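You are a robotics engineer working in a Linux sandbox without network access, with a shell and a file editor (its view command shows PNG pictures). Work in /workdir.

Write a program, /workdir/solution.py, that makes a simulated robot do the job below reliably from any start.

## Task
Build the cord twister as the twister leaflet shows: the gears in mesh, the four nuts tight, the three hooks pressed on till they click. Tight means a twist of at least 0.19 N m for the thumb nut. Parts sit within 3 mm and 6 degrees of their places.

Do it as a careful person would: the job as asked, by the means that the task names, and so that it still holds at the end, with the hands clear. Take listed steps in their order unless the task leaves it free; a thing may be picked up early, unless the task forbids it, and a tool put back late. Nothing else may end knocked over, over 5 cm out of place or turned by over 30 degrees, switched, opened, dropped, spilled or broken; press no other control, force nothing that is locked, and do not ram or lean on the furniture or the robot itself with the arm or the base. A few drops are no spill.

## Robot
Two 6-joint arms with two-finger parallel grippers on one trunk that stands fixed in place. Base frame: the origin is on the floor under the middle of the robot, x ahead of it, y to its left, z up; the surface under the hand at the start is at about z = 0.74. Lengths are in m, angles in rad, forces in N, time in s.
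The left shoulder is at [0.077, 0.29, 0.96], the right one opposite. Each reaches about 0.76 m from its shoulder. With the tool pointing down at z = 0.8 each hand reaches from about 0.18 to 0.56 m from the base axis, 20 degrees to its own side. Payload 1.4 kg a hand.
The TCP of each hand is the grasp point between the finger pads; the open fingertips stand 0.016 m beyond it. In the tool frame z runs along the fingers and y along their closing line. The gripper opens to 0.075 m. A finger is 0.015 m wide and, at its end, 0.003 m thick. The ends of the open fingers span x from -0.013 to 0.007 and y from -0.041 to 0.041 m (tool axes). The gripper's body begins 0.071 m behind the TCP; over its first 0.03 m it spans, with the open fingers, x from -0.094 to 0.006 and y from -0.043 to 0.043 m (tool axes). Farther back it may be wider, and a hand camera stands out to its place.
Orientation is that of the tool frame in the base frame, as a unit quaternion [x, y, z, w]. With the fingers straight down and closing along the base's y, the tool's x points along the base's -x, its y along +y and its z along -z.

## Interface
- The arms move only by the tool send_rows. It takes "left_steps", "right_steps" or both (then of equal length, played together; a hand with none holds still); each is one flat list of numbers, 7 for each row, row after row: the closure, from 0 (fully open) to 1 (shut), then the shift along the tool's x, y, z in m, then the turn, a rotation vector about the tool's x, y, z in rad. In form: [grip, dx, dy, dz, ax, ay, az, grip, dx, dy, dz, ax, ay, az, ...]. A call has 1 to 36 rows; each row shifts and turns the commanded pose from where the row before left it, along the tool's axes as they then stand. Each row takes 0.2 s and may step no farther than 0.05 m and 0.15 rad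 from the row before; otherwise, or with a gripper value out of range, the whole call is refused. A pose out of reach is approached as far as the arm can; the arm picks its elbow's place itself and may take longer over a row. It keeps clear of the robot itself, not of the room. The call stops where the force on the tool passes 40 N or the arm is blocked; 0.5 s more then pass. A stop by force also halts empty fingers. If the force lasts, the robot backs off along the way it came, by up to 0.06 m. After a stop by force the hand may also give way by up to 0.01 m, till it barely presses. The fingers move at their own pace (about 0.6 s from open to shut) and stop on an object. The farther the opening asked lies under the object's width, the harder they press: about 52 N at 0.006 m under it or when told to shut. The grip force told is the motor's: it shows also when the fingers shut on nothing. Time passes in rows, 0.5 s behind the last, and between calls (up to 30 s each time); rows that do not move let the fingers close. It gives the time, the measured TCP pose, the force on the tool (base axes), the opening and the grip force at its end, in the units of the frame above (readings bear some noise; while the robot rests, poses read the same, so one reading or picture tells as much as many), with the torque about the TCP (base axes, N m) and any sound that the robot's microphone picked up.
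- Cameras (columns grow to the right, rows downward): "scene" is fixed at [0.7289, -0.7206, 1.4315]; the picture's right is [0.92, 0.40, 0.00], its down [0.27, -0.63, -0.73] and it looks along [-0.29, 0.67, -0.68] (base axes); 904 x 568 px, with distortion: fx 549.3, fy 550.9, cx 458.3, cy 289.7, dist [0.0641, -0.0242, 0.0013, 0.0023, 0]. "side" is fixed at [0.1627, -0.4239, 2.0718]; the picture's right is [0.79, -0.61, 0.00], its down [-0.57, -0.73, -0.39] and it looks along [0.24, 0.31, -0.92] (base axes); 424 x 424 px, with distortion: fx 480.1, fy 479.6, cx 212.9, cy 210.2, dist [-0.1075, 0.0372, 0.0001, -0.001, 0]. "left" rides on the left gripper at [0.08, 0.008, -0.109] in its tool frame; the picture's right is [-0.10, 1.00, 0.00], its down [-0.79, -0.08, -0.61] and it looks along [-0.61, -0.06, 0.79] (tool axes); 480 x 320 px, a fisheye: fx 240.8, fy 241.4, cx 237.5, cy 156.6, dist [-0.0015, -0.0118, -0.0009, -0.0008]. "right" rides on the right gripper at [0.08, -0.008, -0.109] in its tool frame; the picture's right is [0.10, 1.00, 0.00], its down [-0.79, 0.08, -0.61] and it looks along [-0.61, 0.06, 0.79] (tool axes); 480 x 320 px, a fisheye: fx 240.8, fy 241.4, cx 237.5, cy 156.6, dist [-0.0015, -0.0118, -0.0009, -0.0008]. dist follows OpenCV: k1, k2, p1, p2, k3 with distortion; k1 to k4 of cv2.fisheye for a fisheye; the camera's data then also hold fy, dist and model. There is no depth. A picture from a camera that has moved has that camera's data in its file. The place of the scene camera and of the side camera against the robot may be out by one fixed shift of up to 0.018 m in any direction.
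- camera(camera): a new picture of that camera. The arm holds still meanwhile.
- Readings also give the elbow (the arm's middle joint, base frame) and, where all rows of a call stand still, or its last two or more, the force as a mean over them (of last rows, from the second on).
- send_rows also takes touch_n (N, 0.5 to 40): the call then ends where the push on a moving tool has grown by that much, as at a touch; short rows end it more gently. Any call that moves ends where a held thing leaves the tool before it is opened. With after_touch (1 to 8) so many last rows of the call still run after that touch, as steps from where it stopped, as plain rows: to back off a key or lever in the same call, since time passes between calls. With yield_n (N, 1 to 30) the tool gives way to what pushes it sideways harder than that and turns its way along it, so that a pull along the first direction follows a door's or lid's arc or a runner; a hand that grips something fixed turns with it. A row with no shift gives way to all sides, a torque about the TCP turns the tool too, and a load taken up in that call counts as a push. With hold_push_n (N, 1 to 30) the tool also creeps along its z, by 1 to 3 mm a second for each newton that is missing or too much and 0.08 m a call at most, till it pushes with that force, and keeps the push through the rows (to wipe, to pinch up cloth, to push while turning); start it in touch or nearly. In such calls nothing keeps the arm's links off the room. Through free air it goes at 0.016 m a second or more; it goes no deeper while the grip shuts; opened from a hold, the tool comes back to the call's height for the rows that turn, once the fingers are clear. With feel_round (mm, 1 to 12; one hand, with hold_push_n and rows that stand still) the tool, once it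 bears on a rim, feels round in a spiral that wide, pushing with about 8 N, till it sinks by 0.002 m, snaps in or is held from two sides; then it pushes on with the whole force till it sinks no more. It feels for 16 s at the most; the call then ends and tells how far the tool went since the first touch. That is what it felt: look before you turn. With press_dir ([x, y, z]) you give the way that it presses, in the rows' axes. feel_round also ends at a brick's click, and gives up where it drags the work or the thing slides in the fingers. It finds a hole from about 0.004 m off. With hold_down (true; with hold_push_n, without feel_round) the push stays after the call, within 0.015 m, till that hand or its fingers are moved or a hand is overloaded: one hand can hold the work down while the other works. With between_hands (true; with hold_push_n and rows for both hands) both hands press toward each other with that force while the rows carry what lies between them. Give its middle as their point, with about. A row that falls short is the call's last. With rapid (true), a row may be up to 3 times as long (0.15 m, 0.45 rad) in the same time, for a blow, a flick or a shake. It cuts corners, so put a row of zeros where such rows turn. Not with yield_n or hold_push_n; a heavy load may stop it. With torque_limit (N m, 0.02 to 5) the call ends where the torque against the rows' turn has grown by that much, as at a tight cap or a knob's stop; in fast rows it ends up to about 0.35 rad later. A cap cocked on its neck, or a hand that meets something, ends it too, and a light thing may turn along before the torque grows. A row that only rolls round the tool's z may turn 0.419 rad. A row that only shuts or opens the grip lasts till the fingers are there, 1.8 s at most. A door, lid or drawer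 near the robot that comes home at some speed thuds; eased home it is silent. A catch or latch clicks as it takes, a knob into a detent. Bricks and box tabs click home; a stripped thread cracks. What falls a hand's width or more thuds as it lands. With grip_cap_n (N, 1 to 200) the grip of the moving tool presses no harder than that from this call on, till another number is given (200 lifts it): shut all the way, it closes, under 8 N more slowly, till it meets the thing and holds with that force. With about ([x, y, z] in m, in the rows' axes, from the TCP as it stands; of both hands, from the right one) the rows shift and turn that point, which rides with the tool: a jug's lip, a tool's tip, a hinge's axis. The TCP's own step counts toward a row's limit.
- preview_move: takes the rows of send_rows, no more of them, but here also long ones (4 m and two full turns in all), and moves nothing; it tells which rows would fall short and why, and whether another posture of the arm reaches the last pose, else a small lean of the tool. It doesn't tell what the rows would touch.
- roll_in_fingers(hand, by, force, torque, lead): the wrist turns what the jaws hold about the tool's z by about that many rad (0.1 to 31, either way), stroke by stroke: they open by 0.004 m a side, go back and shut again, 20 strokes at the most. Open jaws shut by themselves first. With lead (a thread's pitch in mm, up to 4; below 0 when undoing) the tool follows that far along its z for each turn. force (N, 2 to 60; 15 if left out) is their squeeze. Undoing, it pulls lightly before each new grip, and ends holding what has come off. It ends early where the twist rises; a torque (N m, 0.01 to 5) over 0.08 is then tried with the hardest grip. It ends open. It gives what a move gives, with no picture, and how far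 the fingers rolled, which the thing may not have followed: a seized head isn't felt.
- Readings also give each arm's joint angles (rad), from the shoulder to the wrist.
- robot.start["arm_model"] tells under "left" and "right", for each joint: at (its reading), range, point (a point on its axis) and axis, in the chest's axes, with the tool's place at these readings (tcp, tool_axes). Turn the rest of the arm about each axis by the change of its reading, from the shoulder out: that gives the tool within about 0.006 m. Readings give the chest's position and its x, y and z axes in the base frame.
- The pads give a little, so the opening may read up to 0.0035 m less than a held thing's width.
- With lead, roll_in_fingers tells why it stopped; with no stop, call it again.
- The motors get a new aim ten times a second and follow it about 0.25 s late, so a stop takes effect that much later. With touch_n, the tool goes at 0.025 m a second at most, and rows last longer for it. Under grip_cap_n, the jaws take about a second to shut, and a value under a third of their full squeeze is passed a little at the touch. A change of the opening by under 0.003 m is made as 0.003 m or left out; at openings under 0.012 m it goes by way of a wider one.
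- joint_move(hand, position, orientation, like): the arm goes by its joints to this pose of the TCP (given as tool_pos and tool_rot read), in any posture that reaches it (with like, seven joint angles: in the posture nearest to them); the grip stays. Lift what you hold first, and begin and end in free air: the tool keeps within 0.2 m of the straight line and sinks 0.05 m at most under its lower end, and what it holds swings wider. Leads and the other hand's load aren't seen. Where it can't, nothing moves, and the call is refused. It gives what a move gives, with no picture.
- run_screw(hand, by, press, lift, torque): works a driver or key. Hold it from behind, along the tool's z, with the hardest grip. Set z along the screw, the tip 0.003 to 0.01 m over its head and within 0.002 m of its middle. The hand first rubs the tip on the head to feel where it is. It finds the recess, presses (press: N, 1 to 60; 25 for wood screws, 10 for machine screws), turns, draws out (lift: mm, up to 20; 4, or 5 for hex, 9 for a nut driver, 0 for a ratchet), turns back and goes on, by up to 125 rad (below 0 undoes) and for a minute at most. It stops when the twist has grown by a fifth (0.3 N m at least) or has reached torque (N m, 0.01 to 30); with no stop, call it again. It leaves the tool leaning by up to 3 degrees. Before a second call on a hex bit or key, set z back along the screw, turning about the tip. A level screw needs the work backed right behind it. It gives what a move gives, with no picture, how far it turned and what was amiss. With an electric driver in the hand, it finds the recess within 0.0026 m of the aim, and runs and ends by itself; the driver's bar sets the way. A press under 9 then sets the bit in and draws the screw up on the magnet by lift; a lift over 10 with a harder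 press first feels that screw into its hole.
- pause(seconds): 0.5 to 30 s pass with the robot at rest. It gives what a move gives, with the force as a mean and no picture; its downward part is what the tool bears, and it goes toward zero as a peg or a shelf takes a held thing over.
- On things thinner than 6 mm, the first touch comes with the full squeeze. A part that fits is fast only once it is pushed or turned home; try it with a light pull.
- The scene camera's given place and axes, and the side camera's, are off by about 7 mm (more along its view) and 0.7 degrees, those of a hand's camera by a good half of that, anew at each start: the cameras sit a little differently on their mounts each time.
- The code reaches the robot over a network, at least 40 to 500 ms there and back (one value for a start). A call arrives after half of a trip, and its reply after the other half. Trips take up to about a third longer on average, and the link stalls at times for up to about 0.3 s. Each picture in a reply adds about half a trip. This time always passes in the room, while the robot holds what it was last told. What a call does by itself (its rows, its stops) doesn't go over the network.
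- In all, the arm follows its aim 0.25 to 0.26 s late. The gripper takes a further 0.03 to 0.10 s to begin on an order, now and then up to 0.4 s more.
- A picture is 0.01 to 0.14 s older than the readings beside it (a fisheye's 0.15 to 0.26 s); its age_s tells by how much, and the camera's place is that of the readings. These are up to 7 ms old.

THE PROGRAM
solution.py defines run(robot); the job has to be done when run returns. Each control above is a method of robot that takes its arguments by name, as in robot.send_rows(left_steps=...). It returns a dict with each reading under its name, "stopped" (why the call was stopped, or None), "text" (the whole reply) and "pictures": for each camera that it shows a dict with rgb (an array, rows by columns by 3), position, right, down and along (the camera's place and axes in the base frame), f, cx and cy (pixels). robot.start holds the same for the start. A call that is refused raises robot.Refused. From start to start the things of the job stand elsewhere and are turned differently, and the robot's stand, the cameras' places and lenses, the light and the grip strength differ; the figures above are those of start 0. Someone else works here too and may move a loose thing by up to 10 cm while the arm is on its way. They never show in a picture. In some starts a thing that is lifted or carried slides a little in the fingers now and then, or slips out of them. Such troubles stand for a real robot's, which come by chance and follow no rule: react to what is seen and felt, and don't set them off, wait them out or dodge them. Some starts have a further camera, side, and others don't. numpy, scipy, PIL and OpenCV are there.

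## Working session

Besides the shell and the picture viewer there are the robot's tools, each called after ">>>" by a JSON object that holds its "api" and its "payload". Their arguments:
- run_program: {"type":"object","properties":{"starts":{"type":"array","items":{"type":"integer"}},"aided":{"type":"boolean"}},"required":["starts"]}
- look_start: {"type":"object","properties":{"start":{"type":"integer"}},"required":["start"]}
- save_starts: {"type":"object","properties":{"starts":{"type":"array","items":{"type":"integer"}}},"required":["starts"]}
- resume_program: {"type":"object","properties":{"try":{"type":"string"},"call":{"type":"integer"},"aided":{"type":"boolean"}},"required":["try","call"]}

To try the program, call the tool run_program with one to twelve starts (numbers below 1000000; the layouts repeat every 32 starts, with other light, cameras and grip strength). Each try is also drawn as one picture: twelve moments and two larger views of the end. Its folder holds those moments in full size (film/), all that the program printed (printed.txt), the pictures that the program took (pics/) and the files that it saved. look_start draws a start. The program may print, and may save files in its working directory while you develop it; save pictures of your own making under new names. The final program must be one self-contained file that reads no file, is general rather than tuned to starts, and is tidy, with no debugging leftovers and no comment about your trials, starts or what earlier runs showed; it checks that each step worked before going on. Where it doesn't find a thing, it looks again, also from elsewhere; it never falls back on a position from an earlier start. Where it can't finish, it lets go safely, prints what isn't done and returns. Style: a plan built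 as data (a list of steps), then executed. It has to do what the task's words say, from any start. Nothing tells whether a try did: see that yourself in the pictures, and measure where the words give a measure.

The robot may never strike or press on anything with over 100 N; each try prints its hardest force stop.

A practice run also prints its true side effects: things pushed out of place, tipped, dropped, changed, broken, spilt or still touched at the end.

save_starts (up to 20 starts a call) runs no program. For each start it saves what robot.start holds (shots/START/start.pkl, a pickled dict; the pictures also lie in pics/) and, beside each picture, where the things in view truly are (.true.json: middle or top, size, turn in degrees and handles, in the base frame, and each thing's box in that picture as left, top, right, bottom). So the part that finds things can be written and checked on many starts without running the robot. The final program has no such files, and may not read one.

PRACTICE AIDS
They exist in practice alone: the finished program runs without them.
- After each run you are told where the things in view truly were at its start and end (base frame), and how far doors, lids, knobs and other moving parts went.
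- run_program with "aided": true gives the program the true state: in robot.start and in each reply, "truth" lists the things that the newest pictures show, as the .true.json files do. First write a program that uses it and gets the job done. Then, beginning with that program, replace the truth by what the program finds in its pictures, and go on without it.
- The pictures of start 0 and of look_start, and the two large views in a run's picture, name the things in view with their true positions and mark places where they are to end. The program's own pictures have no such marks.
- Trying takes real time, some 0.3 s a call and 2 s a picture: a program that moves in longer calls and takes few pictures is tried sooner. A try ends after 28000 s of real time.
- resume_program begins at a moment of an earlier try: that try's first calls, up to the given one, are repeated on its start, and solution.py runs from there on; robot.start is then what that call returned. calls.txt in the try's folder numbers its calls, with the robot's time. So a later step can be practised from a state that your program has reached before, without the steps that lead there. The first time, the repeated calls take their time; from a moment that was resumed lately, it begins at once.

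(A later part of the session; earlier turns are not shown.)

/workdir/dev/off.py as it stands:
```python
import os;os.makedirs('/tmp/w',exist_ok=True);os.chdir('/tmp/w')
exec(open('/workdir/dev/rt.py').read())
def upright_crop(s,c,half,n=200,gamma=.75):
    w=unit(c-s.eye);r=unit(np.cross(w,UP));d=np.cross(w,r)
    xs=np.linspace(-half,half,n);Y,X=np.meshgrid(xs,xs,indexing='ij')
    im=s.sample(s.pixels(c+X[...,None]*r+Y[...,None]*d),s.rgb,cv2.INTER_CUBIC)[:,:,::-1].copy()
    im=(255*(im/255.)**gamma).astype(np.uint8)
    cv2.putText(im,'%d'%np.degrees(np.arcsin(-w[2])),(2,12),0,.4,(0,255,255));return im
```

```bash
cd /workdir && cat src/o_build.py src/z_plan.py
```

```text
# ---------------------------------------------------------------- assembly

class Seat:
    """Where a part belongs, in mm: its origin in the base's axes, how far above that it meets its mate, and how much
    of that way is screwed."""

    def __init__(self, kind, x, y, z, depth, thread=0):
        self.kind, self.place, self.depth, self.thread = kind, np.array([x, y, z]) * MM, depth * MM, thread * MM


# The offsets (mm), along and across the camera's line of sight, at which a part is tried on its mate. Under a push
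# the soft wrist lets it creep away from the camera, so most of them lie on the near side.
TAPS = [(-0.3, 0), (-0.3, 0), (-1.3, 0), (-2.4, 0), (0.8, 0), (-1, 1.2), (-1, -1.2), (0, 0), (-3.5, 0), (2.2, 0),
        (0.5, 1.5), (0.5, -1.5), (-2.4, 1.3), (-2.4, -1.3)]
TIGHT = 0.28
# The grips (N) at which the fingers slip on a nut before its thread can come to harm.
RUNNING_GRIP, FINAL_GRIP = 30, 45
STROKE_GAP, STROKE_LIFT, STROKE_STEP = 14 * MM, 2.5 * MM, 0.22
BRISK = dict(rapid=True, twist=0.3)


class Builder(Fetcher):
    """Fits the parts to their seats."""

    def fitted(self, kind):
        return [part for part in self.parts if part.kind is kind and part.seat]

    def sight_base(self, shot):
        """The base as this shot places it; once the cover is on and hides it, by way of the cover."""
        mark, held = (self.fitted(LID) or [self.base])[0], [body for hand in self.hands for body in hand.held()]
        guess = Body(mark.shape, mark.frame, spread(1.5 * MM, 0.3 * DEG))
        body, score, _ = track(guess, shot, self.others(mark) + held)
        if score < LEAST_FIT or np.linalg.norm(body.middle - mark.middle) > (12 if score > 0.65 else 4.5) * MM:
            body = guess
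        return Body(BASE, body.frame @ inverse(mark.frame) @ self.base.frame, body.doubt)

    def seat_frame(self, seat, base):
        """The frame of a seated part; a small gear is turned so that its teeth fall between the drive gear's."""
        spin = 0.0
        if seat.kind is PINION:
            side, drive = heading(seat.place), heading((inverse(self.base.frame) @ self.fitted(DRIVE)[0].frame)[:3, 0])
            spin = side + np.pi + (side - drive) * DRIVE.teeth / PINION.teeth + np.pi / PINION.teeth
        return base @ pose(about("z", spin), seat.place)

    def gauge(self, part, seat, shot, high):
        """Whether the shot shows the part on the seat's axis, less than high above the seat. If so, notes its pose."""
        base = self.sight_base(shot)
        spin = about("z", heading((inverse(self.base.frame) @ part.frame)[:3, 0]))
        doubt = spread(np.array([0.4, 0.4, 2.5]) * MM, np.array([0.7, 0.7, 4]) * DEG) + base.doubt
        guesses = [Body(part.shape, base.frame @ pose(spin, seat.place + rise * MM * UP), doubt) for rise in (0, 5, 10)]
        body, score, _ = max((track(guess, shot, self.others(part)) for guess in guesses), key=lambda found: found[1])
        local = inverse(base.frame) @ body.frame
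        height = local[2, 3] - seat.place[2]
        if score < LEAST_FIT or not -2.5 * MM < height < high + 2.2 * MM:
            return False
        place = seat.place + np.clip(height, 0, seat.thread) * UP
        part.frame = self.base.frame @ pose(about("z", heading(local[:3, 0])), place)
        part.seat, part.unsure = seat, False
        return True

    def is_seated(self, part, seat, shots, high):
        """Gauges the part in the shots, and in further ones before it says no."""
        for count in range(3):
            if len(shots) == count:
                distance = 0.11 + 1.5 * max(part.shape.radius, 0.04)
                shots.append(self.look_at(part.middle, distance, unlike=shots, skip=[part]))
            if self.gauge(part, seat, shots[-1], high):
                return True
        return False

    def moves_for(self, parts, goals):
        """Next moves that take the parts toward the goals, with their costs and parts. It stops at a good one.

        A hand that leans back has its camera right above its load, from where a hook hides its shaft.
        """
        options = []
        for regrasp, good_enough in ((False, 3), (True, 7)):
            for part in parts:
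                dislikes = 5 * (part.kind is STRAND_HOOK) * (part.kind.slants < -12 * DEG)
                move = plan_move(self.hands, part, goals, self.free_spots(part) if regrasp else [],
                                 lambda hand: self.obstacles(hand, [part]), dislikes)
                options += [(move.cost, part, move)] if move else []
                if move and move.cost < good_enough:
                    break
            if any(cost < good_enough + 2 for cost, _, _ in options):
                break
        return options

    def choose(self, seat):
        """The part that is easiest to bring to the seat, and its next move; no move if it had to be pushed first.

        A part that has come to lie on the base is in the way, and goes first. If none can be had, it may be that a mark
        on the bench was taken for a part, so the bench is searched for one more.
        """
        kind = seat.kind
        goal = shifted(self.seat_frame(seat, self.base.frame), seat.thread * UP)
        goals = [(goal, 0)] + [(shifted(goal, 12 * MM * UP), 0.4)] * (kind is SLEEVE)
        loose = sorted((part for part in self.parts if part.kind is kind and not part.seat),
                       key=lambda part: np.linalg.norm(part.middle - goal[:3, 3]))
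        strays = [part for part in loose if Body(TWISTER, self.base.frame).distance(part.middle[None])[0] < 5 * MM]
        for parts in (strays, loose):
            options = self.moves_for(parts, goals)
            if all(cost > 12 for cost, _, _ in options) and any(self.push(part, plan_push(self, part)) for part in parts):
                return None, None
            if options:
                return min(options, key=lambda option: option[0])[1:]
        self.search(kind, self.sweep(self.on_bench(SWEEP, -30), 75), more=1)
        raise Trouble(f"no hand can bring a {kind.name} to its place")

    def fit(self, seat):
        """Brings a part to the seat, by way of pushes and free spots if need be."""
        middle = apply(self.seat_frame(seat, self.base.frame), seat.kind.shape.middle)
        for part in self.parts:
            upright = part.frame[2, 2] > 0.9 or seat.kind.flips
            if part.kind is seat.kind and upright and np.linalg.norm(part.middle - middle) < 12 * MM:
                if part.seat or seat.kind is not STRAND_HOOK and self.is_seated(part, seat, [], seat.thread):
                    return
        for _ in range(12):
            part, move = self.choose(seat)
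            if move and self.advance(part, move):
                return self.insert(move, seat)
        raise Trouble(f"the {seat.kind.name} does not come to lie so that it can be fitted")

    def gather(self, seat):
        """Fetches the shaded parts, as far as that can be done now. seat is that of the drive gear, which may rake."""
        self.fit(seat)
        for _ in range(24):
            jobs = sorted(self.shaded(), key=lambda job: job[1].cost if job[1] else np.inf)
            if jobs and is_easy(jobs[0][1]):
                self.relocate(*jobs[0])
            elif not any(self.shove(part, seat) for part, _ in jobs):
                if not jobs or jobs[0][1] is None:
                    return
                self.relocate(*jobs[0])

    def shove(self, part, seat):
        """Pushes the part with a finger, or rakes the shaded parts with the drive gear. Tells whether it could."""
        push, gear = plan_push(self, part), self.fitted(DRIVE)[0]
        move = plan_rake(self, part, gear, 1.5 * push.worth + 2 * MM)
        if move is None:
            return self.push(part, push)
        gear.seat = None
        self.advance(gear, move)
        move.hand.raking = True
        for _ in range(12):
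            if not any(self.push(part, plan_push(self, part)) for part, grip in self.shaded() if not is_easy(grip)):
                break
        move.hand.raking = False
        self.insert(move, seat)
        return True

    def sight_seat(self, seat, shot):
        """The base as this shot places it at the seat; for a hook, that is by the end of its shaft."""
        base = self.sight_base(shot).frame
        if seat.kind is STRAND_HOOK:
            shaft = Body(SHAFT_END, base @ pose(place=seat.place * [1, 1, 0]), spread(np.array([1, 1, 0.4]) * MM, 0.1 * DEG))
            screens = self.fitted(LID) + [body for hand in self.hands for body in hand.held()]
            found, score, share = track(shaft, shot, screens)
            if score > GOOD_FIT and share > 0.7:
                return shifted(base, found.middle - shaft.middle)
        return base

    def cross_check(self, hand, seat, base, shot):
        """Corrects the held part's pose by the partner's shot. base is where the hand's own camera has the base."""
        load = hand.load
        shot.blockers.append(Body(hand_shape(hand.width), hand.frame))
        shot.tool = shot.blockers[-1].frame = self.sight_seat(seat, shot) @ inverse(base) @ hand.frame
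        depth = np.r_[3 * MM * unit(load.middle - hand.mount[:3, 3]), 0, 0, 0]
        load.doubt = load.doubt + np.outer(depth, depth) + spread(0.3 * MM + 0.015 * load.shape.radius, 0.7 * DEG)
        self.inspect(hand, shot)

    def line_up(self, hand, seat, tool, height, watched):
        """Holds the part at the height above the seat, on its axis. Gives the tool pose that would seat it.

        One camera hardly tells how far away things are; if the part is watched, the partner's looks on from the side.
        """
        kind = seat.kind
        for _ in range(4):
            shot = hand.look()
            self.inspect(hand, shot)
            if kind is PINION:
                self.gauge(self.fitted(DRIVE)[0], self.fitted(DRIVE)[0].seat, shot, 0)
            base = self.sight_seat(seat, shot)
            if watched:
                self.cross_check(hand, seat, base, self.partner(hand).look())
            tool = carried(tool, tool @ hand.load.frame, self.seat_frame(seat, base), kind.teeth * kind.meshes)
            self.check_room(hand, shifted(tool, min(seat.depth, 12 * MM) * UP))
            miss = difference(shifted(tool, height * UP), hand.frame)
            hand.settle(shifted(tool, height * UP), 1.5 * MM, 2)
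            if np.linalg.norm(miss[:3]) < 5 * MM and np.linalg.norm(miss[3:]) < 2 * DEG:
                break
        return tool

    def watch(self, hand, seat):
        """Brings the partner's camera to look at the seat from the side. Tells whether it got there."""
        target = apply(self.base.frame, seat.place + (seat.depth + 6 * MM) * UP)
        eye = apply(hand.frame, hand.mount[:3, 3])
        try:
            self.travel(*self.viewpoint(target, 0.19 + seat.kind.shape.radius, 40, [eye], 75), rest=3)
        except Trouble:
            return False
        return True

    def check_room(self, hand, tool):
        if hand.margin(tool) < 0 or clearance(hand.balls(hand.width), tool[None], self.obstacles(hand))[0] < -2 * MM:
            raise Trouble(f"the {hand.part.kind.name} sits askew in the fingers")

    def insert(self, move, seat):
        hand, part, kind = move.hand, move.hand.part, seat.kind
        if move.goal[2, 2] < 0:
            hand.load.frame = flipped(hand.load.frame, kind)
        goal = self.seat_frame(seat, self.base.frame)
        tool = carried(move.put, move.put @ hand.load.frame, goal, kind.teeth * kind.meshes)
        self.check_room(hand, shifted(tool, min(seat.depth, 12 * MM) * UP))
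        self.travel(hand, shifted(tool, (seat.depth + 12 * MM) * UP), rest=3)
        rest = max(move.goal[2, 3] - goal[2, 3], 0) if move.goal[2, 2] > 0 else 12 * MM
        watched = False
        for count, (along, across) in enumerate(TAPS):
            if count == (kind is not LID):
                watched = self.watch(hand, seat)
            tool = self.line_up(hand, seat, tool, seat.depth + 11 * MM, watched)
            hand.exit = hand.aim
            sight = about("z", heading(goal[:3, 3] - apply(tool, hand.mount[:3, 3])))
            if self.enter(hand, shifted(tool, seat.depth * UP + sight @ [along, across, 0] * MM)):
                if self.click_on(hand, tool) if kind is STRAND_HOOK else self.slide_on(hand, seat, tool, rest):
                    break
            hand.withdraw()
        else:
            raise Trouble(f"the {kind.name} does not go into its place")
        self.let_go(hand, move.put_way)
        if not self.is_seated(part, seat, [hand.look()], seat.thread) and not hand.clicked:
            raise Trouble(f"the {kind.name} is not in its place")
        part.seat, part.unsure = seat, False
        hand.tried.pop()

    def enter(self, hand, rim):
        """Lowers the part onto its mate, which it meets at the tool pose rim. Tells whether it sinks in."""
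        floor = rim[2, 3] - 4.5 * MM
        if hand.lower(floor, line=shifted(rim, 1.5 * MM * UP)):
            hand.press((5, 8, 11), floor)
            return not hand.lower(floor)
        return True

    def slide_on(self, hand, seat, tool, rest):
        """Lowers the part along its mate till it is at the height rest over the seat. Tells whether it got there."""
        floor = tool[2, 3] + rest
        for reach in (0, 1, 1.7, 2.5):
            if reach:
                self.jiggle(hand, reach * MM, 5 * DEG * reach * (seat.kind is PINION))
            if not hand.lower(floor + 10 * MM, 7 * MM):
                hand.lower(floor - 3 * MM)
            if np.linalg.norm(difference(hand.frame @ hand.load.frame, tool @ hand.load.frame)[:2]) > 5 * MM:
                break
            if hand.frame[2, 3] < floor + 3.5 * MM:
                hand.ease()
                return True
        return False

    def jiggle(self, hand, reach, twist):
        """Moves the held part round in a small circle and turns it to and fro, without easing off."""
        aim, centre = hand.aim, (hand.frame @ hand.load.frame)[:3, 3]
        hand.go([shifted(swung(aim, centre, twist * np.sin(angle) * UP), reach * np.r_[np.cos(angle), np.sin(angle), 0])
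                 for angle in np.linspace(0, 2 * np.pi, 13)] + [aim], rest=2)

    def click_on(self, hand, tool):
        """Presses the hook on with a growing force. Tells whether it clicked."""
        hand.lower(tool[2, 3] + 2 * MM)
        hand.press(range(6, 31, 2), tool[2, 3] - 12 * MM)
        return hand.clicked

    def plan_strokes(self, nut):
        """The hand, its grasp of the nut and the headings between which it can turn that the farthest."""
        yaws = np.radians(np.arange(180, -181, -5))
        frames = pose(about("z", yaws), apply(self.base.frame, nut.seat.place + STROKE_LIFT * UP))
        options = []
        for hand in self.hands:
            for grasp, flaw in zip(THUMB_NUT.grasps, THUMB_NUT.flaws):
                if grasp[2, 2] < -0.3 and grasp[2, 0] < 0.3:
                    free = np.minimum(hand.margin(frames @ grasp), hand.margin(shifted(frames @ grasp, 25 * MM * UP))) > 0.05
                    options.append((stroke_cost(yaws[longest_run(free)], grasp, flaw), hand, grasp, flaw, free))
        best = (np.inf,)
        for cost, hand, grasp, flaw, free in sorted(options, key=lambda option: option[0]):
            if cost >= best[0]:
                break
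            balls, bodies = hand.balls(THUMB_NUT.widths[0] + STROKE_GAP), self.obstacles(hand, [nut])
            free[free] = clearance(balls, frames[free] @ grasp, bodies) > 4 * MM
            span = yaws[longest_run(free)]
            span = span[max(0, (len(span) - 25) // 2):][:25]
            best = min(best, (stroke_cost(span, grasp, flaw), hand, grasp, span), key=lambda option: option[0])
        if np.isinf(best[0]):
            raise Trouble("no hand can turn the nut")
        return best[1], best[2], best[3][0], best[3][-1]

    def tighten(self, seat):
        """Runs the nut down stroke by stroke, and then turns it slowly till it is tight."""
        self.fit(seat)
        nut = next(part for part in self.parts if part.seat is seat)
        hand, grasp, first, last = self.plan_strokes(nut)
        width, centre = THUMB_NUT.widths[0], apply(self.base.frame, seat.place + STROKE_LIFT * UP)
        wide = width + STROKE_GAP

        def tools(start, end):
            yaws = np.linspace(start, end, 2 + int(abs(end - start) / STROKE_STEP))[1:]
            return list(pose(about("z", yaws), centre) @ grasp)

        def twist():
            return hand.torque[2] + np.cross(hand.frame[:3, 3] - centre, hand.force)[2]

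        def take_anew(yaw, squeeze):
            frames = [hand.aim] + tools(yaw, first) + tools(first, first) * 2
            hand.go(frames, gaps=[wide] * (len(frames) - 1) + [0], grip_cap_n=squeeze, **BRISK)
            hand.exit = shifted(hand.aim, 30 * MM * UP)
            if abs(hand.width + 1.5 * MM - width) > 3 * MM:
                nut.seat, nut.unsure = None, True
                raise Trouble(f"the fingers closed to {hand.width / MM:.0f} mm on the nut")

        def swing(start, end, **options):
            """Turns the nut. Gives the heading that it got to, and whether it was stopped."""
            stopped = hand.play(tools(start, end), rest=2, **options)
            yaw = start + wrap(heading((hand.frame @ inverse(grasp))[:3, 0]) - start)
            hand.exit = shifted(hand.aim, 30 * MM * UP)
            return yaw, stopped

        def comes_tight():
            for yaw in np.arange(first - 5 * DEG, max(last, first - 61 * DEG), -5 * DEG):
                swing(yaw, yaw)
                firm.append(twist() > TIGHT)
                if sum(firm[-2:]) == 2 or sum(firm) > 3:
                    return yaw, True
            return yaw, False

        hand.gap, yaw, firm = wide, (first + last) / 2, []
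        shot = self.look_from(hand, shifted(tools(yaw, yaw)[0], 25 * MM * UP))
        centre = apply(self.sight_base(shot).frame, seat.place + STROKE_LIFT * UP)
        hand.exit = hand.aim
        hand.go(tools(yaw, yaw), stride=8 * MM)
        for _ in range(int(9 * 2 * np.pi / (first - last)) + 4):
            take_anew(yaw, RUNNING_GRIP)
            yaw, stopped = swing(first, last, torque_limit=0.2, **BRISK)
            if stopped or twist() > 0.6 * TIGHT:
                take_anew(yaw, FINAL_GRIP)
                yaw, tight = comes_tight()
                if tight:
                    break
        else:
            raise Trouble("the nut does not come tight")
        hand.set_gap(wide, rest=1, grip_cap_n=200)
        hand.withdraw()
        if not self.is_seated(nut, seat, [hand.look()], 0):
            raise Trouble("the nut binds before it is down")


def longest_run(flags):
    """The slice of the longest run of true flags."""
    edges = np.flatnonzero(np.diff(np.r_[0, flags, 0])).reshape(-1, 2)
    return slice(*max(edges, key=lambda run: run[1] - run[0], default=(0, 0)))


def stroke_cost(yaws, grasp, flaw):
    if len(yaws) < 5:
        return np.inf
    return 2.1 / min(yaws[0] - yaws[-1], 2.1) + 2 * (1 + grasp[2, 2]) + 2 * flaw


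# ---------------------------------------------------------------- the plan

def make_plan():
    """The steps in the leaflet's order, each as its name, the Builder's method and that method's arguments."""
    centre = Seat(DRIVE, 0, 0, -21.8, 34)
    plan = [("find the base", Builder.find_station), ("find the parts", Builder.take_stock),
            ("set the drive gear in", Builder.fit, centre), ("fetch the parts from behind the base", Builder.gather, centre)]
    plan += [(f"mesh small gear {n}", Builder.fit, Seat(PINION, x, y, 0.5, 11.7)) for n, (x, y) in enumerate(BUSHES[1:], 1)]
    plan += [(f"slide spacer {n} on", Builder.fit, Seat(SLEEVE, x, y, 0, STUD_TOP)) for n, (x, y) in enumerate(STUDS, 1)]
    plan += [("put the cover on", Builder.fit, Seat(LID, 0, 0, 35.5, 18.8))]
    for n, (x, y) in enumerate(STUDS, 1):
        seat = Seat(THUMB_NUT, x, y, 39.7, 14.6, thread=6.2)
        plan += [(f"set nut {n} on", Builder.fit, seat), (f"tighten nut {n}", Builder.tighten, seat)]
    plan += [(f"press hook {n} on", Builder.fit, Seat(STRAND_HOOK, x, y, 43.5, 9.5)) for n, (x, y) in enumerate(BUSHES[1:], 1)]
    return plan


def carry_out(builder, name, action, *arguments):
    """Does one step; after any trouble it frees the hands, looks anew and tries again. Tells whether it is done."""
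    for attempt in range(6):
        try:
            if attempt and builder.base:
                builder.regain()
            action(builder, *arguments)
            return True
        except (Trouble, builder.robot.Refused) as trouble:
            print(f"{name}: {trouble}")
    return False


def clear_hands(builder):
    builder.free_hands()
    builder.travel(builder.hands[0], builder.rest_pose(builder.hands[0]))


def run(robot):
    builder, plan = Builder(robot), make_plan()
    while plan and carry_out(builder, *plan[0]):
        plan.pop(0)
    carry_out(builder, "clear the hands", clear_hands)
    print("Not done: " + ", ".join(step[0] for step in plan) if plan else "The cord twister is built.")
```

```bash
cd /workdir && cat src/k_cell.py src/l_finder.py src/m_handle.py
```

```text
# ---------------------------------------------------------------- the work cell

class Cell:
    """The two hands and what is known about the bench. level is the height that the hands travel and look above."""

    def __init__(self, robot):
        self.robot = robot
        self.hands = [Hand(robot, "left"), Hand(robot, "right")]
        self.fixtures = [Body(STAND, pose()), Body(TABLE, pose(place=(0.4, 0, PLATE_LEVEL)))]
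        self.base, self.parts, self.survey = None, [], []
        self.level = HIGH_LEVEL

    def partner(self, hand):
        return self.hands[hand is self.hands[0]]

    def obstacles(self, hand, skip=()):
        """What the hand has to keep clear of once its partner is out of the way."""
        other = self.partner(hand)
        idle = other.bodies() + other.held() if other.busy else [Body(IDLE_HAND, self.rest_pose(other))]
        return [b for b in self.fixtures + self.parts if not any(b is s for s in skip)] + idle

    def others(self, *skip):
        """The bodies on the bench that may hide something."""
        return [b for b in self.fixtures[3:] + self.parts if not any(b is s for s in skip)]

    def rest_pose(self, hand):
        return pose(tool_axes(0.5 * np.sign(hand.arm.root[1]), 0), hand.arm.root * [0, 1.42, 0] + [0.28, 0, 0.98])

    def travel(self, hand, goal, rest=2):
        """Takes the hand through free air to the goal, with its partner out of the way unless that is busy."""
        other = self.partner(hand)
        if not other.busy and np.linalg.norm(difference(other.aim, self.rest_pose(other))[:3]) > 0.02:
            if self.way(other, self.rest_pose(other)) is None:
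                self.park(hand)
            self.park(other)
        self.move(hand, goal, rest)

    def park(self, hand):
        self.move(hand, self.rest_pose(hand), 1)

    def way(self, hand, goal):
        """Waypoints from where the hand is to the goal, after a step aside if need be; None if there are none."""
        bodies = self.fixtures + self.parts + self.partner(hand).bodies() + self.partner(hand).held()
        balls = hand.balls(max(hand.gap, hand.width), hand.load)
        for aside in (0 * UP, -hand.aim[:3, 2], *unit(ring_marks(0, 0, 0.3, 1)[::2, :3])):
            steps = shifted(hand.aim, np.outer(np.arange(0, 70, 10), aside) * MM)
            gaps = clearance(balls, steps, bodies)
            if not aside.any() or hand.margin(steps).min() > 0 and gaps.min() > min(gaps[0], 4 * MM) - MM:
                path = route(hand, steps[-1], hand.within_reach(goal), bodies, self.level)
                if path is not None:
                    return [*steps[1:]] * bool(aside.any()) + [*path]
        return None

    def move(self, hand, goal, rest):
        for patience in (1, 2, 5):
            path = self.way(hand, goal)
            if path is None:
                raise Trouble(f"the {hand.side} hand finds no free way")
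            stopped = hand.play(path, rest=rest)
            if not stopped and lengths(np.array([hand.frame, hand.aim]), 5 * MM, 1.1 * DEG)[0] < patience:
                return
            if stopped not in (None, "out of reach"):
                break
            hand.anchor()
        raise Trouble(f"the {hand.side} hand did not get to its place: {stopped or 'it lags behind'}")

    def look_from(self, hand, frame):
        self.travel(hand, frame, rest=3)
        return hand.look()

    def overview(self, stations):
        """Pictures of the bench from camera stations (x, y on the hand's own side, tilt)."""
        shots = []
        for hand in self.hands:
            for x, y, tilt in stations:
                eye = np.array([x, y * np.sign(hand.arm.root[1]), 1.06])
                axes = tool_axes(0.3 * heading(eye - hand.arm.root), tilt * DEG)
                nearer = np.outer(np.arange(0, 0.5, 0.05), (hand.arm.root - eye) * [1, 1, 0])
                frames = pose(axes, eye + nearer - axes @ hand.mount[:3, 3])
                shots.append(self.look_from(hand, frames[np.argmax(hand.margin(frames) > 0.1)]))
        self.survey += shots
        return shots

    def set_base(self, base):
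        self.base = base
        self.fixtures[1:] = [Body(shape, base.frame) for shape in (TABLE, MAT, STOPS, RACK, RAILS)]
        self.fixtures += [base, Body(LEAFLET, base.frame @ pose(place=LEAFLET_PLACE - [30 * MM, 0, 0]))]

    def find_station(self):
        """Finds the base and calibrates both arms on it."""
        for hand in self.hands:
            hand.anchor()
        for stations in OVERVIEWS:
            found = [body for body in map(find_base, self.overview(stations)) if body]
            if found:
                break
        else:
            raise Trouble("the base is nowhere to be seen")
        self.set_base(consensus(found))
        views = [self.base_views(hand) for hand in self.hands[::-1]][::-1]
        base, misses = calibrate(self.hands, views, consensus([body for seen in views for _, body in seen]))
        if np.median(misses) > 8:
            raise Trouble("the views of the base do not agree")
        self.set_base(base)
        for shot in self.survey:
            shot.hand.place_shot(shot)
        self.fixtures[-1] = find_leaflet(base, self.survey)

    def base_views(self, hand, count=8):
        """Sightings of the base from postures that differ as much as they can."""
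        frames, sights, distances = viewpoints(hand, self.base.frame[:3, 3], np.arange(0.21, 0.46, 0.04))
        balls = hand.balls(OPENING)
        cost = np.where(lowest_point(balls, frames) > HIGH_LEVEL + 0.015, view_costs(sights, distances, 60 * DEG), np.inf)
        frames = frames[np.argsort(cost)[:max(60, np.sum(cost < cost.min() + 1.6))]]
        frames = frames[clearance(balls, frames, self.obstacles(hand)) > 35 * MM]
        joints, chosen = hand.joints(frames), [0]
        while len(chosen) < min(2 * count, len(frames)):
            apart = np.linalg.norm((joints[:, None] - joints[chosen]) * [2, 1, 1, 1, 1, 0.5], axis=2)
            chosen.append(int(apart.min(1).argmax()))
        seen = []
        for k in sorted(chosen[:count], key=lambda k: joints[k, 5]) + chosen[count:]:
            if len(seen) < count:
                self.survey.append(self.look_from(hand, frames[k]))
                body = find_base(self.survey[-1])
                seen += [(self.survey[-1], body)] if body else []
        if len(seen) < 4:
            raise Trouble(f"the {hand.side} camera does not make out the base")
        return seen

    def look_at(self, target, distance, elevation=55, unlike=(), skip=()):
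        """A picture of the target, from another side than the shots unlike."""
        hand, frame = self.viewpoint(target, distance, elevation, [shot.eye for shot in unlike], 40, skip)
        shot = self.look_from(hand, frame)
        shot.blockers += hand.held()
        return shot

    def viewpoint(self, target, distance, elevation, eyes, apart, skip=()):
        """A hand that is not busy and its pose for a clear view of the target, at about the distance and elevation.

        The line of sight is to be apart by so many degrees from those of the eyes. The bodies skip may hide the target.
        """
        options = []
        probes = target + box(*np.array([(-10, -10, -2), (10, 10, 6)]) * MM)
        screens = [b for b in self.others(*skip) if b.distance(target[None], 0.1)[0] < 0.1]
        screens += [Body(hand_shape(hand.width), hand.frame) for hand in self.hands if hand.busy]
        for hand in [hand for hand in self.hands if not hand.busy]:
            frames, sights, distances = viewpoints(hand, target, distance + np.arange(0, 0.3, 0.03), sides=(-20, 0, 20))
            balls, bodies = hand.balls(OPENING, hand.load), self.obstacles(hand)
            room = (30 if self.partner(hand).busy else 18) * MM
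            cost = view_costs(sights, distances, elevation * DEG)
            cost += 0.15 * abs(hand.joints(frames) - hand.joints(hand.aim)).sum(1)
            for eye in eyes:
                cost += 0.075 * np.maximum(apart - np.arccos(np.clip(sights @ unit(target - eye), -1, 1)) / DEG, 0)
            order = np.argsort(np.where(lowest_point(balls, frames) > self.level, cost, np.inf))[:900]
            free = (k for piece in np.array_split(order, 15) if len(piece)
                    for k in piece[clearance(balls, frames[piece], bodies) > room])
            for k in itertools.islice(free, 60):
                eye = target - distances[k] * sights[k]
                hidden = np.any([b.hides(eye, probes) for b in screens + hand.held(frames[k])], 0)
                options.append((cost[k] + 6 * np.mean(hidden), hand, frames[k]))
                if not np.any(hidden):
                    break
        if not options:
            raise Trouble("no camera can be brought to look there")
        return min(options, key=lambda option: option[0])[1:]


LOW_LEVEL, HIGH_LEVEL = 0.806, 0.85
OVERVIEWS = [[(0.22, 0.38, -12), (0.40, 0.40, 12), (0.40, 0.12, 12), (0.22, 0.12, -12)],
             [(0.25, 0.25, -10), (0.33, 0.50, 0), (0.46, 0.27, 22), (0.33, 0.02, 5)]]


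# ---------------------------------------------------------------- taking stock

SWEEP = [(-170, 300), (100, 300), (140, 170), (140, 50), (-170, 80), (-170, -80), (140, -50), (140, -170), (20, -330),
         (-170, -320)]
LEAST_FIT, GOOD_FIT = 0.3, 0.43


class Finder(Cell):
    """Finds the loose parts: first their places on a chart of the bench, then their poses from close by."""

    def missing(self, kind):
        known = self.parts + [hand.part for hand in self.hands if hand.part]
        return max(0, kind.count - sum(part.kind is kind for part in known))

    def beware(self):
        """Keeps the hands above the height that the parts not yet found may have."""
        self.level = HIGH_LEVEL if self.missing(DRIVE) or self.missing(PINION) else LOW_LEVEL

    def on_bench(self, places, z):
        return apply(self.base.frame, np.c_[places, np.full(len(places), z)] * MM)

    def sweep(self, targets, elevation):
        return [self.look_at(target, 0.24, elevation) for target in targets]

    def take_stock(self):
        self.beware()
        self.survey += self.sweep(self.on_bench(SWEEP, -30), 75)
        self.fixtures += Chart(self.base, self.survey, self.others(), 20 * MM).cloth()
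        for kind in KINDS:
            homes = self.on_bench(RACK_HOLES, 0) if kind is PINION else []
            self.search(kind, self.survey, homes)
        self.survey = []
        for kind in KINDS:
            self.find_again(kind)

    def find_again(self, kind, place=None):
        """Finds the missing parts of the kind, around the place or else anywhere on the bench."""
        self.beware()
        if place is not None:
            self.search(kind, self.sweep(place + 70 * MM * ring_marks(0, 0, 0, 1)[::3, :3], 70))
        for elevation, strict in ((75, 1), (55, 0.85)):
            if self.missing(kind):
                self.search(kind, self.sweep(self.on_bench(SWEEP + [(0, 0)], -30), elevation), strict=strict)
        if self.missing(kind):
            raise Trouble(f"a {kind.name} is nowhere to be seen")

    def search(self, kind, shots, homes=(), strict=1, more=0):
        """Examines the homes and what looks like the kind in the shots, till the missing parts and more are found."""
        for home in homes:
            self.examine(kind, home)
        wanted = self.missing(kind) + more
        if wanted:
            screens = [body for body in self.fixtures[:1] + self.others() if (kind, body.shape) != (LID, RAILS)]
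            chart = Chart(self.base, shots, screens, kind.height)
            for place in chart.places(kind)[:wanted + 5]:
                taken = any(np.linalg.norm(part.middle[:2] - place[:2]) < 16 * MM for part in self.parts)
                if wanted and not taken:
                    wanted -= self.examine(kind, place, strict=strict)

    def supports(self, kind, place):
        """The heights of what a part of the kind may rest on at the place, the likeliest first."""
        if kind is PINION and np.linalg.norm((self.on_bench(RACK_HOLES, 0) - place)[:, :2], axis=1).min() < 10 * MM:
            return [PLATE_LEVEL - 4 * MM]
        levels = [PLATE_LEVEL + RAILS.high[2]] if kind is LID else []
        for body in self.fixtures + self.parts:
            if body.shape in (TABLE, MAT, RACK, BASE, COVER):
                slab, local = body.shape.corners[0], apply(inverse(body.frame), place)
                if np.all((local > slab.min(0))[:2] & (local < slab.max(0))[:2]):
                    levels.append(body.frame[2, 3] + slab[:, 2].max())
        return sorted(levels or [TABLE_LEVEL], reverse=True)[:1 + (kind is LID)]

    def examine(self, kind, place, last=None, strict=1):
        """Looks at the place from two sides, and notes the part of the kind there. last is a frame it may have."""
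        levels = self.supports(kind, place)
        target = np.r_[place[:2], levels[0] + kind.height]
        distance, shots = max(0.16, 0.11 + 1.5 * kind.shape.radius), []
        guesses = [] if last is None else [last]
        for count in (2, 3):
            while len(shots) < count:
                shots.append(self.look_at(target, distance, unlike=shots))
            found = [follow(kind, Body(kind.shape, frame, spread(4 * MM, 5 * DEG)), shots, self.others()) for frame in guesses]
            for level in levels:
                if all(score < kind.proof for _, score in found[len(guesses):]):
                    found.append(identify(kind, np.r_[target[:2], level + kind.height], level, shots, self.others()))
            body, score = likeliest(found, shots, self.others())
            if not 0.6 * LEAST_FIT < score < 1.2 * kind.proof:
                break
            guesses, target = [body.frame], body.middle
        if score < strict * kind.proof:
            return False
        self.parts.append(self.settled(kind, body))
        self.beware()
        return True

    def settled(self, kind, body):
        """The part at the body's pose, laid on what bears it."""
        axis, frame, lean = body.frame[:3, 2], body.frame, 4 * DEG
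        tilt = min(np.radians(kind.tilts), key=lambda tilt: abs(tilt - np.arccos(axis[2])))
        if abs(tilt - np.arccos(axis[2])) < min(7 * DEG, 4 * MM / kind.shape.radius):
            flat = np.r_[np.sin(tilt) * unit(axis[:2]), np.cos(tilt)]
            frame, lean = swung(frame, body.middle, align(axis, flat)), 0.7 * DEG
        skin = apply(frame, kind.shape.skin)
        feet = skin if lean > DEG else [np.r_[apply(frame, kind.core)[:2], skin[:, 2].min()]]
        sink = [min(foot[2] - np.array(self.supports(kind, foot)), key=abs) for foot in feet]
        doubt = spread(np.array([3, 3, 3.5]) * MM, [lean, lean, 3 * DEG]) + spin_doubt(frame, 5 * DEG)
        return Part(kind, shifted(frame, -min(sink) * (abs(min(sink)) < 8 * MM) * UP), doubt)

    def look_anew(self, part):
        """Finds a part that may have moved."""
        self.parts.remove(part)
        self.beware()
        if not self.examine(part.kind, part.middle, part.frame):
            self.find_again(part.kind, part.middle)


# ---------------------------------------------------------------- picking up and setting down

def carried(tool, old, new, teeth=0):
    """The tool pose that stands to a round part at the frame new as it stood to it at the frame old."""
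    rotation = turn(align(old[:3, 2], new[:3, 2]))
    if teeth:
        spin = heading(new[:3, :3].T @ rotation @ old[:3, 0])
        rotation = turn(-wrap(spin, 2 * np.pi / teeth) * new[:3, 2]) @ rotation
    return pose(rotation, new[:3, 3] - rotation @ old[:3, 3]) @ tool


class Handler(Finder):
    """Picks parts up and sets them down, watching them with the hand cameras."""

    def pick(self, part, move):
        hand, kind = move.hand, part.kind

        def grasp(body):
            return carried(move.pick, part.frame, body.frame, kind.teeth * kind.meshes)

        hand.gap = move.width + SPARE_GAP
        self.travel(hand, shifted(move.pick, HOVER * move.pick_way), rest=3)
        seen, score, _ = track(part, hand.look(), self.others(part))
        if score > LEAST_FIT and np.linalg.norm((seen.middle - part.middle)[:2]) > 8 * MM:
            self.parts[self.parts.index(part)] = self.settled(kind, seen)
            raise Trouble(f"the {kind.name} lies elsewhere than it seemed to")
        part.unsure = True
        if score < LEAST_FIT:
            raise Trouble(f"the {kind.name} is not where it was")
        hand.exit = shifted(grasp(seen), HOVER * move.pick_way)
        for steps in ((33, 26, 19, 14), (9, 4, 0)):
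            hand.go([shifted(grasp(seen), s * MM * move.pick_way) for s in steps], rest=3)
            closer, score, share = track(Body(part.shape, seen.frame, seen.doubt + spread(0.6 * MM, 0.2 * DEG)),
                                         hand.look(), self.others(part))
            if score < 0.6 * LEAST_FIT and share > 0.4:
                raise Trouble(f"the {kind.name} is not between the fingers")
            seen = closer if score > LEAST_FIT else seen
        hand.settle(grasp(seen), 1.2 * MM, 2)
        before = inverse(hand.frame) @ seen.frame
        for squeeze in (7 if move.width > THIN else 200, 200):
            hand.set_gap(0, rest=2, grip_cap_n=squeeze)
        if abs(hand.width + 1.5 * MM - move.width) > 3 * MM:
            found = hand.width
            hand.set_gap(max(move.width, found) + SPARE_GAP)
            raise Trouble(f"the fingers closed to {found / MM:.0f} mm on the {kind.name}")
        self.take(hand, part, before)
        load = hand.balls(hand.width, hand.load)[len(hand.balls(hand.width)):]
        lifts = shifted(hand.aim, np.outer([35, 50, 65], UP) * MM)
        hand.exit = lifts[np.argmax(clearance(load, lifts, self.others()) > 3 * MM)]
        hand.withdraw()
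        self.inspect(hand, hand.look())

    def take(self, hand, part, frame):
        """Notes the part as held. The pads centre it and bring its axis into their plane."""
        axis = frame[:3, 2] * [1, 0, 1]
        nearest = frame[:3, 3] - frame[:3, 2] * (frame[:3, 3] @ frame[:3, 2])
        frame = shifted(swung(frame, nearest, align(frame[:3, 2], axis)), [0, -nearest[1], 0])
        doubt = spread(np.array([0.8, 0.3, 0.8]) * MM, np.array([0.5, 1.5, 0.5]) * DEG)
        hand.load = Body(part.shape, frame, doubt + spin_doubt(frame, (3 if part.kind.teeth else 20) * DEG))
        hand.part, hand.grip, hand.clicked = part, hand.width, False
        self.parts.remove(part)

    def inspect(self, hand, shot):
        """Brings the pose of the held part up to date; it may have slid or turned between the pads."""
        if hand.width < hand.grip - 4 * MM:
            raise Trouble(f"the {hand.part.kind.name} has slipped from the fingers")
        load, view = hand.load, shot.from_tool()
        if hand.part.kind is LID and abs(unit(load.frame[:3, 3] - view.eye) @ load.frame[:3, 2]) < 0.15:
            return
        others = [Body(b.shape, inverse(shot.tool) @ b.frame) for b in self.others()]
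        doubt = load.doubt + spread(np.array([0.3, 0.05, 0.3]) * MM, 0.3 * DEG) + spin_doubt(load.frame, 1.5 * DEG)
        rolls = np.radians([0, -2.5, 2.5, -5, 5] if hand.part.kind is LID else [0])
        found = [track(Body(load.shape, load.frame @ pose(about("z", roll)), doubt), view, others) for roll in rolls]
        best, score, _ = max(found, key=lambda entry: view.evidence(entry[0], others))
        if score < 1.3 * GOOD_FIT:
            doubt = doubt + spread(np.array([3, 0.1, 3]) * MM, np.array([1, 5, 1]) * DEG)
            to_beat = 1.2 * view.evidence(best, others) + 3
            for frame in [swung(best.frame, 5 * MM * UP, [0, angle, 0]) for angle in np.radians([0, -10, 10, -22, 22])]:
                body, slid_score, _ = track(Body(load.shape, frame, doubt), view, others)
                evidence = view.evidence(body, others) * (1 - 0.3 * abs(difference(body.frame, load.frame)[4]))
                if evidence > to_beat:
                    best, score, to_beat = body, slid_score, evidence
        if score > 0.8 * LEAST_FIT:
            hand.load = best
        if hand.part.kind is THUMB_NUT:
            other_way_up = track(Body(NUT, best.frame @ pose(FLIPPED, 2 * THUMB_NUT.core), doubt), view, others)[0]
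            if view.evidence(other_way_up, others) > 1.2 * view.evidence(best, others) + 3.5:
                hand.load = other_way_up
                raise Trouble("the nut is the other way up")

    def let_go(self, hand, way):
        """Opens the fingers and leaves the part along the way."""
        part = hand.part
        part.frame, part.unsure = hand.frame @ hand.load.frame, True
        hand.load, hand.part, hand.raking = None, None, False
        self.parts.append(part)
        hand.exit = shifted(hand.aim, HOVER * way)
        hand.set_gap(hand.grip + 1.5 * MM + SPARE_GAP, rest=1)
        hand.withdraw()

    def set_down(self, hand, tool, way):
        """Lowers the part to where the tool pose has it, till the bench bears it."""
        self.travel(hand, shifted(tool, 14 * MM * UP))
        hand.exit = hand.aim
        hand.lower(tool[2, 3] - 14 * MM)
        hand.ease()
        self.let_go(hand, way)

    def advance(self, part, move):
        """Picks the part up, and sets it down anew unless the move is the last of its chain. Tells whether it is."""
        hand = move.hand
        hand.tried.append(move.pick)
        self.pick(part, move)
        hand.tried[-1] = move.put
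        if not move.final:
            self.set_down(hand, carried(move.put, move.put @ hand.load.frame, move.goal), move.put_way)
            hand.tried.pop()
            self.look_anew(part)
        return move.final

    def free_spots(self, *skip):
        """Roomy places on the mat: the handiest one for each hand, and for both."""
        x, y = grid(np.arange(-175, 100, 12), np.arange(-290, 291, 12))
        points = self.on_bench(np.c_[x, y], -30)
        room = np.min([body.distance(points + 12 * MM * UP, 0.12) for body in self.others(*skip)], 0)
        strain = np.array([abs(np.linalg.norm((points - hand.arm.root)[:, :2], axis=1) - 0.4) for hand in self.hands])
        costs = [reach / 0.1 + 4 * (1 - room / 0.12) ** 2 + 9 * (room < 35 * MM) for reach in (*strain, strain.max(0))]
        spots = []
        for cost in costs:
            if all(np.linalg.norm(points[cost.argmin()] - spot) > 30 * MM for spot in spots):
                spots.append(points[cost.argmin()])
        return spots

    def put_away(self, hand):
        """Sets the held part down on a free spot, in whatever way the hand can. The cover goes back to its rails."""
        kind, spots = hand.part.kind, self.free_spots()
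        gentle = [frame for spot in spots for frame in resting_frames(kind, spot)[0]]
        turns = about("z", np.radians(np.arange(0, 360, 20))) @ tool_axes(0, np.radians([[0], [25], [50]]))
        attitudes_in_hand = turns.reshape(-1, 3, 3) @ hand.load.frame[:3, :3]
        anyhow = [laid_on(kind.shape, axes, spot) for spot in spots for axes in attitudes_in_hand]
        if kind is LID:
            gentle, anyhow = [hand.part.frame], spins(self.base.frame @ pose(place=RAILS.middle * [1, 1, 0] + RAILS.high * UP))
        for frames in (gentle, anyhow):
            stances = Stances([hand], kind, np.array(frames), inverse(hand.load.frame)[None], np.array([hand.grip]))
            stances.check(np.arange(len(stances.cost)), self.obstacles)
            if np.isfinite(stances.cost).any():
                best = stances.cost.argmin()
                return self.set_down(hand, stances.tools[best], stances.ways[best])
        raise Trouble(f"there is no place to set the {kind.name} down")

    def free_hands(self):
        """Brings both hands into free air with nothing in them."""
        for hand in self.hands:
            if hand.part and hand.width < hand.grip - 4 * MM:
                self.let_go(hand, UP)
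            if not hand.part and hand.gap < MM:
                hand.set_gap(hand.width + STROKE_GAP, grip_cap_n=200)
            hand.withdraw()
            if hand.part:
                self.inspect(hand, hand.look())
                self.put_away(hand)

    def regain(self):
        """Frees the hands and finds every part that is missing or may have moved."""
        self.free_hands()
        for part in [part for part in self.parts if part.unsure]:
            self.look_anew(part)
        for kind in KINDS:
            self.find_again(kind)
```

```bash
cd /workdir && cat dev/h.py; cat dev/lg.sh; cat dev/t75.py; cat build.py
```

```text
# full-plan harness with logs and checkpoints. set RESUME={start:(try,step)} / STOP before exec
exec(open('/workdir/dev/rt.py').read())
START=int(os.getcwd().split('start')[-1])
def _things(r):
    t=r.last_truth;return t['things'] if isinstance(t,dict) else (t or [])
def nearest_truth(r,kind,c):
    T=[t for t in _things(r) if KINDS_BY.get(t['name']) is kind]
    if not T: return 'no truth'
    t=min(T,key=lambda t:np.linalg.norm(np.array(t['centre'])-c));return f"TRUE {mm(np.array(t['centre'])-c,0)} tilt {t['tilt']} yaw {t['yaw']}"
def wrapfn(owner,name,after=None,before=None,quiet=False):
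    f=getattr(owner,name)
    def g(*a,**k):
        if before: before(*a,**k)
        v=VERBOSE[0];t0=time.process_time()
        if quiet: VERBOSE[0]=0
        try: r=f(*a,**k)
        finally: VERBOSE[0]=v
        if after: after(r,time.process_time()-t0,*a,**k)
        return r
    g.__name__=f.__name__;g.__qualname__=f.__qualname__;g.__module__=f.__module__;setattr(owner,name,g)
def ov(shot,body,others,tag):
    n=len(TRACKS);TRACKS.append(0);os.makedirs('ov',exist_ok=True)
    half=min(200,int(max(body.shape.radius*1.3,.03)*240/np.linalg.norm(body.middle-shot.eye)));z=max(2,int(round(150/half)))
    im=draw(shot,[body],z,others,centre=body.middle,half=half,gamma=.75);cv2.putText(im,f'{n} {tag}',(3,14),0,.5,(0,255,255));cv2.imwrite(f'ov/{n:03d}.jpg',im);return n
def tiltof(T): return round(float(np.degrees(np.arctan2(-T[2,0],-T[2,2]))))
def _id(r,t,kind,place,level,shots,others):
    n=[ov(s,_track(Body(kind.shape,r[0].frame,spread(.003,.01)),s,others)[0],others,f'id {r[1]:.2f}') for s in shots]
    os.makedirs('id',exist_ok=True);dump((kind,place,level,shots,others,_things(ROBOT[0])),f'id/{n[0]:03d}.pkl')
    say(f'  IDENT ov{n} {kind.name} at {mm(r[0].middle,0)} asked {mm(place,0)} sc {r[1]:.2f} tilt {dg(np.arccos(r[0].frame[2,2]),0)} head {dg(heading(r[0].frame[:3,2]),0)} {t:.1f}s',nearest_truth(ROBOT[0],kind,r[0].middle))
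wrapfn(M,'identify',_id,quiet=True);wrapfn(M,'follow',quiet=True)
def _pm(m,t,hands,part,goals,spots,obs,dis=None):
    if spots or goals[0][0] is not part.frame or not is_easy(m): say(f'  PLAN {part.kind.name} at {mm(part.middle,0)} spots {len(spots)} {t:.1f}s ->',m and f'{m.hand.side} cost {m.cost:.1f} w {m.width*1e3:.0f} tilt {tiltof(m.pick)}>{tiltof(m.put)} final {m.final} to {mm(m.goal[:3,3],0)}')
wrapfn(M,'plan_move',_pm)
_ins={}
def _insb(c,hand,shot):
    _ins['f']=hand.load.frame;os.makedirs('ins',exist_ok=True);dump((hand.load,hand.part.kind,shot,c.others(),_things(ROBOT[0])),f'ins/{len(TRACKS):03d}.pkl')
def _insa(r,t,c,hand,shot):
    v=shot.from_tool();o=[Body(b.shape,inverse(shot.tool)@b.frame) for b in c.others()];sc,sh=v.match(hand.load,o)
    say(f'  INSPECT ov{ov(v,hand.load,o,"held")} sc {sc:.2f} sh {sh:.2f} moved {pdiff(hand.load.frame,_ins["f"])} at {mm(hand.load.frame[:3,3])} tilt {dg(np.arccos((shot.tool@hand.load.frame)[2,2]))}',nearest_truth(ROBOT[0],hand.part.kind,apply(shot.tool,hand.load.middle)))
wrapfn(M.Handler,'inspect',_insa,_insb,quiet=True)
def _ga(r,t,c,part,seat,shot,high):
    B=_sb[0];_l=max(LASTT[-3:],key=lambda e:e[1]);_lt=((inverse(B)@_l[0].frame)[:3,3]-seat.place,_l[1]);b=Body(part.shape,B@inverse(c.base.frame)@part.frame)
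    say(f'  GAUGE ov{ov(shot,b,c.others(part),"gauge")} {part.kind.name} {r} h {mm(_lt[0][2])} sc {_lt[1]:.2f}/ {shot.match(b,c.others(part))[0]:.2f}',nearest_truth(ROBOT[0],part.kind,part.middle))
wrapfn(M.Builder,'gauge',_ga,quiet=True)
_sb=[None]
def _sba(r,t,c,shot): _sb[0]=r.frame;say('  SIGHT',pdiff(r.frame,c.base.frame),mm(np.sqrt(np.diag(r.doubt))[:3]))
wrapfn(M.Builder,'sight_base',_sba,quiet=True)
def _wa(r,t,c,h,s):
    o=c.partner(h);e=apply(o.frame,o.mount[:3,3]);e1=apply(h.frame,h.mount[:3,3]);m=h.held()[0].middle;NOTE.append('W' if r else 'noW')
    say(f'  WATCH {r} {t:.1f}s dist {mm(np.linalg.norm(m-e),0)} elev {dg(np.arcsin(unit(e-m)[2]),0)} apart {dg(np.arccos(unit(e-m)@unit(e1-m)),0)}')
wrapfn(M.Builder,'watch',_wa)
wrapfn(M.Builder,'cross_check',before=lambda c,h,s,b,shot:(os.makedirs('cc',exist_ok=True),dump((c,h.side,s,b,shot),f'cc/{len(TRACKS):03d}.pkl'),say('  CROSS')))
wrapfn(M.Builder,'sight_seat',lambda r,t,c,s,shot:s.kind is STRAND_HOOK and say('  SHAFT',pdiff(r,_sb[0])),quiet=True)
wrapfn(M.Builder,'plan_strokes',lambda r,t,c,n:say(f'  STROKES {r[0].side} tilt {tiltof(r[1])} at {mm(r[1][:3,3])} {dg(r[2])}..{dg(r[3])} {t:.1f}s'))
wrapfn(M.Builder,'line_up',lambda r,t,c,h,s,tool,height,w:say('  LINED',pdiff(h.frame,r)))
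wrapfn(M.Builder,'slide_on',lambda r,t,c,h,s,tool,rest:say('  SLID',r,pdiff(h.frame,tool),'rest',mm(rest)))
wrapfn(M.Builder,'click_on',lambda r,t,c,h,tool:(say('  CLICK',r,pdiff(h.frame,tool)),NOTE.append('snap' if r else 'JAM')))
wrapfn(M.Builder,'enter',lambda r,t,c,h,rim:(say('  ENTER',r,pdiff(h.frame@h.load.frame,rim@h.load.frame),'F',h.force),NOTE.append(h.part.kind.name[-3:] if r else 'x')))
def _pp(P,t,c,p,*hyp): f=P.pusher and (P.pusher,P.start,P.shift);say(f'  PUSH{"?"*len(hyp[:1])} worth {mm(P.worth,0)} {p.kind.name} at {mm(apply(inverse(c.base.frame),p.middle),0)} {t:.0f}s',f and f'{f[0].hand.side} gap {f[0].gap} tilt {dg(np.arccos(-f[1][2,2]),0)} q {dg(f[0].hand.joints(f[1]),0)} by {mm(f[2],0)} rod {f[0].hand.load and dg(np.arccos((f[1]@f[0].hand.load.frame)[2,2]),0)}')
wrapfn(M.Fetcher,'push',before=lambda c,p,P:P.pusher and (NOTE.append('rake' if P.pusher.hand.part else 'push'),say('  DO PUSH')))
wrapfn(M,'plan_push',_pp)
_easef=M.Hand.ease
def _ease(h):
    if h.load is not None: say('  EASE F',h.force,'axis',dg((h.frame@h.load.frame)[:2,2]),'z',mm((h.frame@h.load.frame)[:3,3]))
    _easef(h)
_ease.__name__='ease';M.Hand.ease=_ease
wrapfn(M.Builder,'jiggle',before=lambda c,h,r,t:(say('  JIGGLE',mm(r)),NOTE.append('jig')))
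_lowf=M.Hand.lower
def _low(h,bottom,step=.0025,line=None):
    if line is None: return _lowf(h,bottom,step)
    tr=[];go=h.go
    def g(*a,**k): go(*a,**k);tr.append(difference(h.frame@h.load.frame,line@h.load.frame))
    h.go=g
    try: r=_lowf(h,bottom,step,line)
    finally: del h.go
    fr=[d for d in tr if d[2]>-.001] or tr[:1]
    say(f'  TAP {h.part.kind.name} {"blocked" if r else "IN"} free {mm(fr[-1][:3])} {dg(fr[-1][3:])} end {mm(tr[-1][:3])} tilt {tiltof(h.frame)}');return r
_low.__name__='lower';M.Hand.lower=_low
ROBOT=[None];NOTE=[]
def _print(*a): say('!!!',*a);print(f'#{ROBOT[0].n}',*a)
M.print=_print
def run(robot):
    t0=time.time();res=globals().get('RESUME',{}).get(START);VERBOSE[0]=2
    if res:
        d=f'/workdir/runs/{res[0]}_start{START}';n=int([l for l in open(d+'/log.txt') if l.startswith(f'== checkpoint {res[1]} ')][-1].split()[4])
        robot=Spy(robot,n);builder,k=undump(f'{d}/cp_{res[1]}.pkl',robot),res[1]
        plan=builder.plan
        for h in builder.hands: h.__dict__.setdefault('raking',False)
    else:
        robot=Spy(robot);builder=Builder(robot);plan=builder.plan=[s for s in M.make_plan() if not globals().get('SKIP',lambda n:False)(s[0])];k=0
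    ROBOT[0]=robot
    try:
        if 'experiment' in globals(): return experiment(robot,builder,plan)
        while plan and k<globals().get('STOP',99):
            dump(builder,f'cp_{k}.pkl');say(f'== checkpoint {k} call {robot.n} {plan[0][0]} real {time.time()-t0:.0f} cpu {time.process_time():.0f} MB {__import__("resource").getrusage(0).ru_maxrss//1024}')
            if not M.carry_out(builder,*plan[0]): break
            plan.pop(0);k+=1
        dump(builder,f'cp_{k}e.pkl');say(f'== checkpoint {k}e call {robot.n}')
        M.carry_out(builder,'clear',M.clear_hands)
    except Exception:
        say(traceback.format_exc());print(traceback.format_exc().split('\n')[-2:])
    print('left',len(plan),plan and plan[0][0],' '.join(NOTE),f'calls {robot.n} real {time.time()-t0:.0f} cpu {time.process_time():.0f} MB {__import__("resource").getrusage(0).ru_maxrss//1024}')
#!/bin/bash
# lg.sh run_start from_cp to_cp [width]
awk -v a="== checkpoint $2 " -v b="== checkpoint $3 " 'index($0,a)==1{p=1} index($0,b)==1{p=0} p' /workdir/runs/$1/log.txt | grep -v "^#" | sed 's/  */ /g; s/\[ /[/g; s/ \]/]/g' | cut -c1-${4:-170}
exec(open('/workdir/dev/off.py').read())
M.Fetcher.gather=None
for s in sys.argv[1:]:
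    c=undump(f'/workdir/runs/039_start{s}/cp_2.pkl')
    print(s,*[f'{dg(h.offsets)} {mm(h.stand)} {mm(difference(h.mount,h.told_mount)[:3])}' for h in c.hands])
import glob
src=''.join(open(f).read() for f in sorted(glob.glob('/workdir/src/*.py')))
import re
src=re.sub(r'\n+(# -{20,})',r'\n\n\n\1',src)
open('/workdir/solution.py','w').write(src)
print(src.count('\n'),'lines')
```

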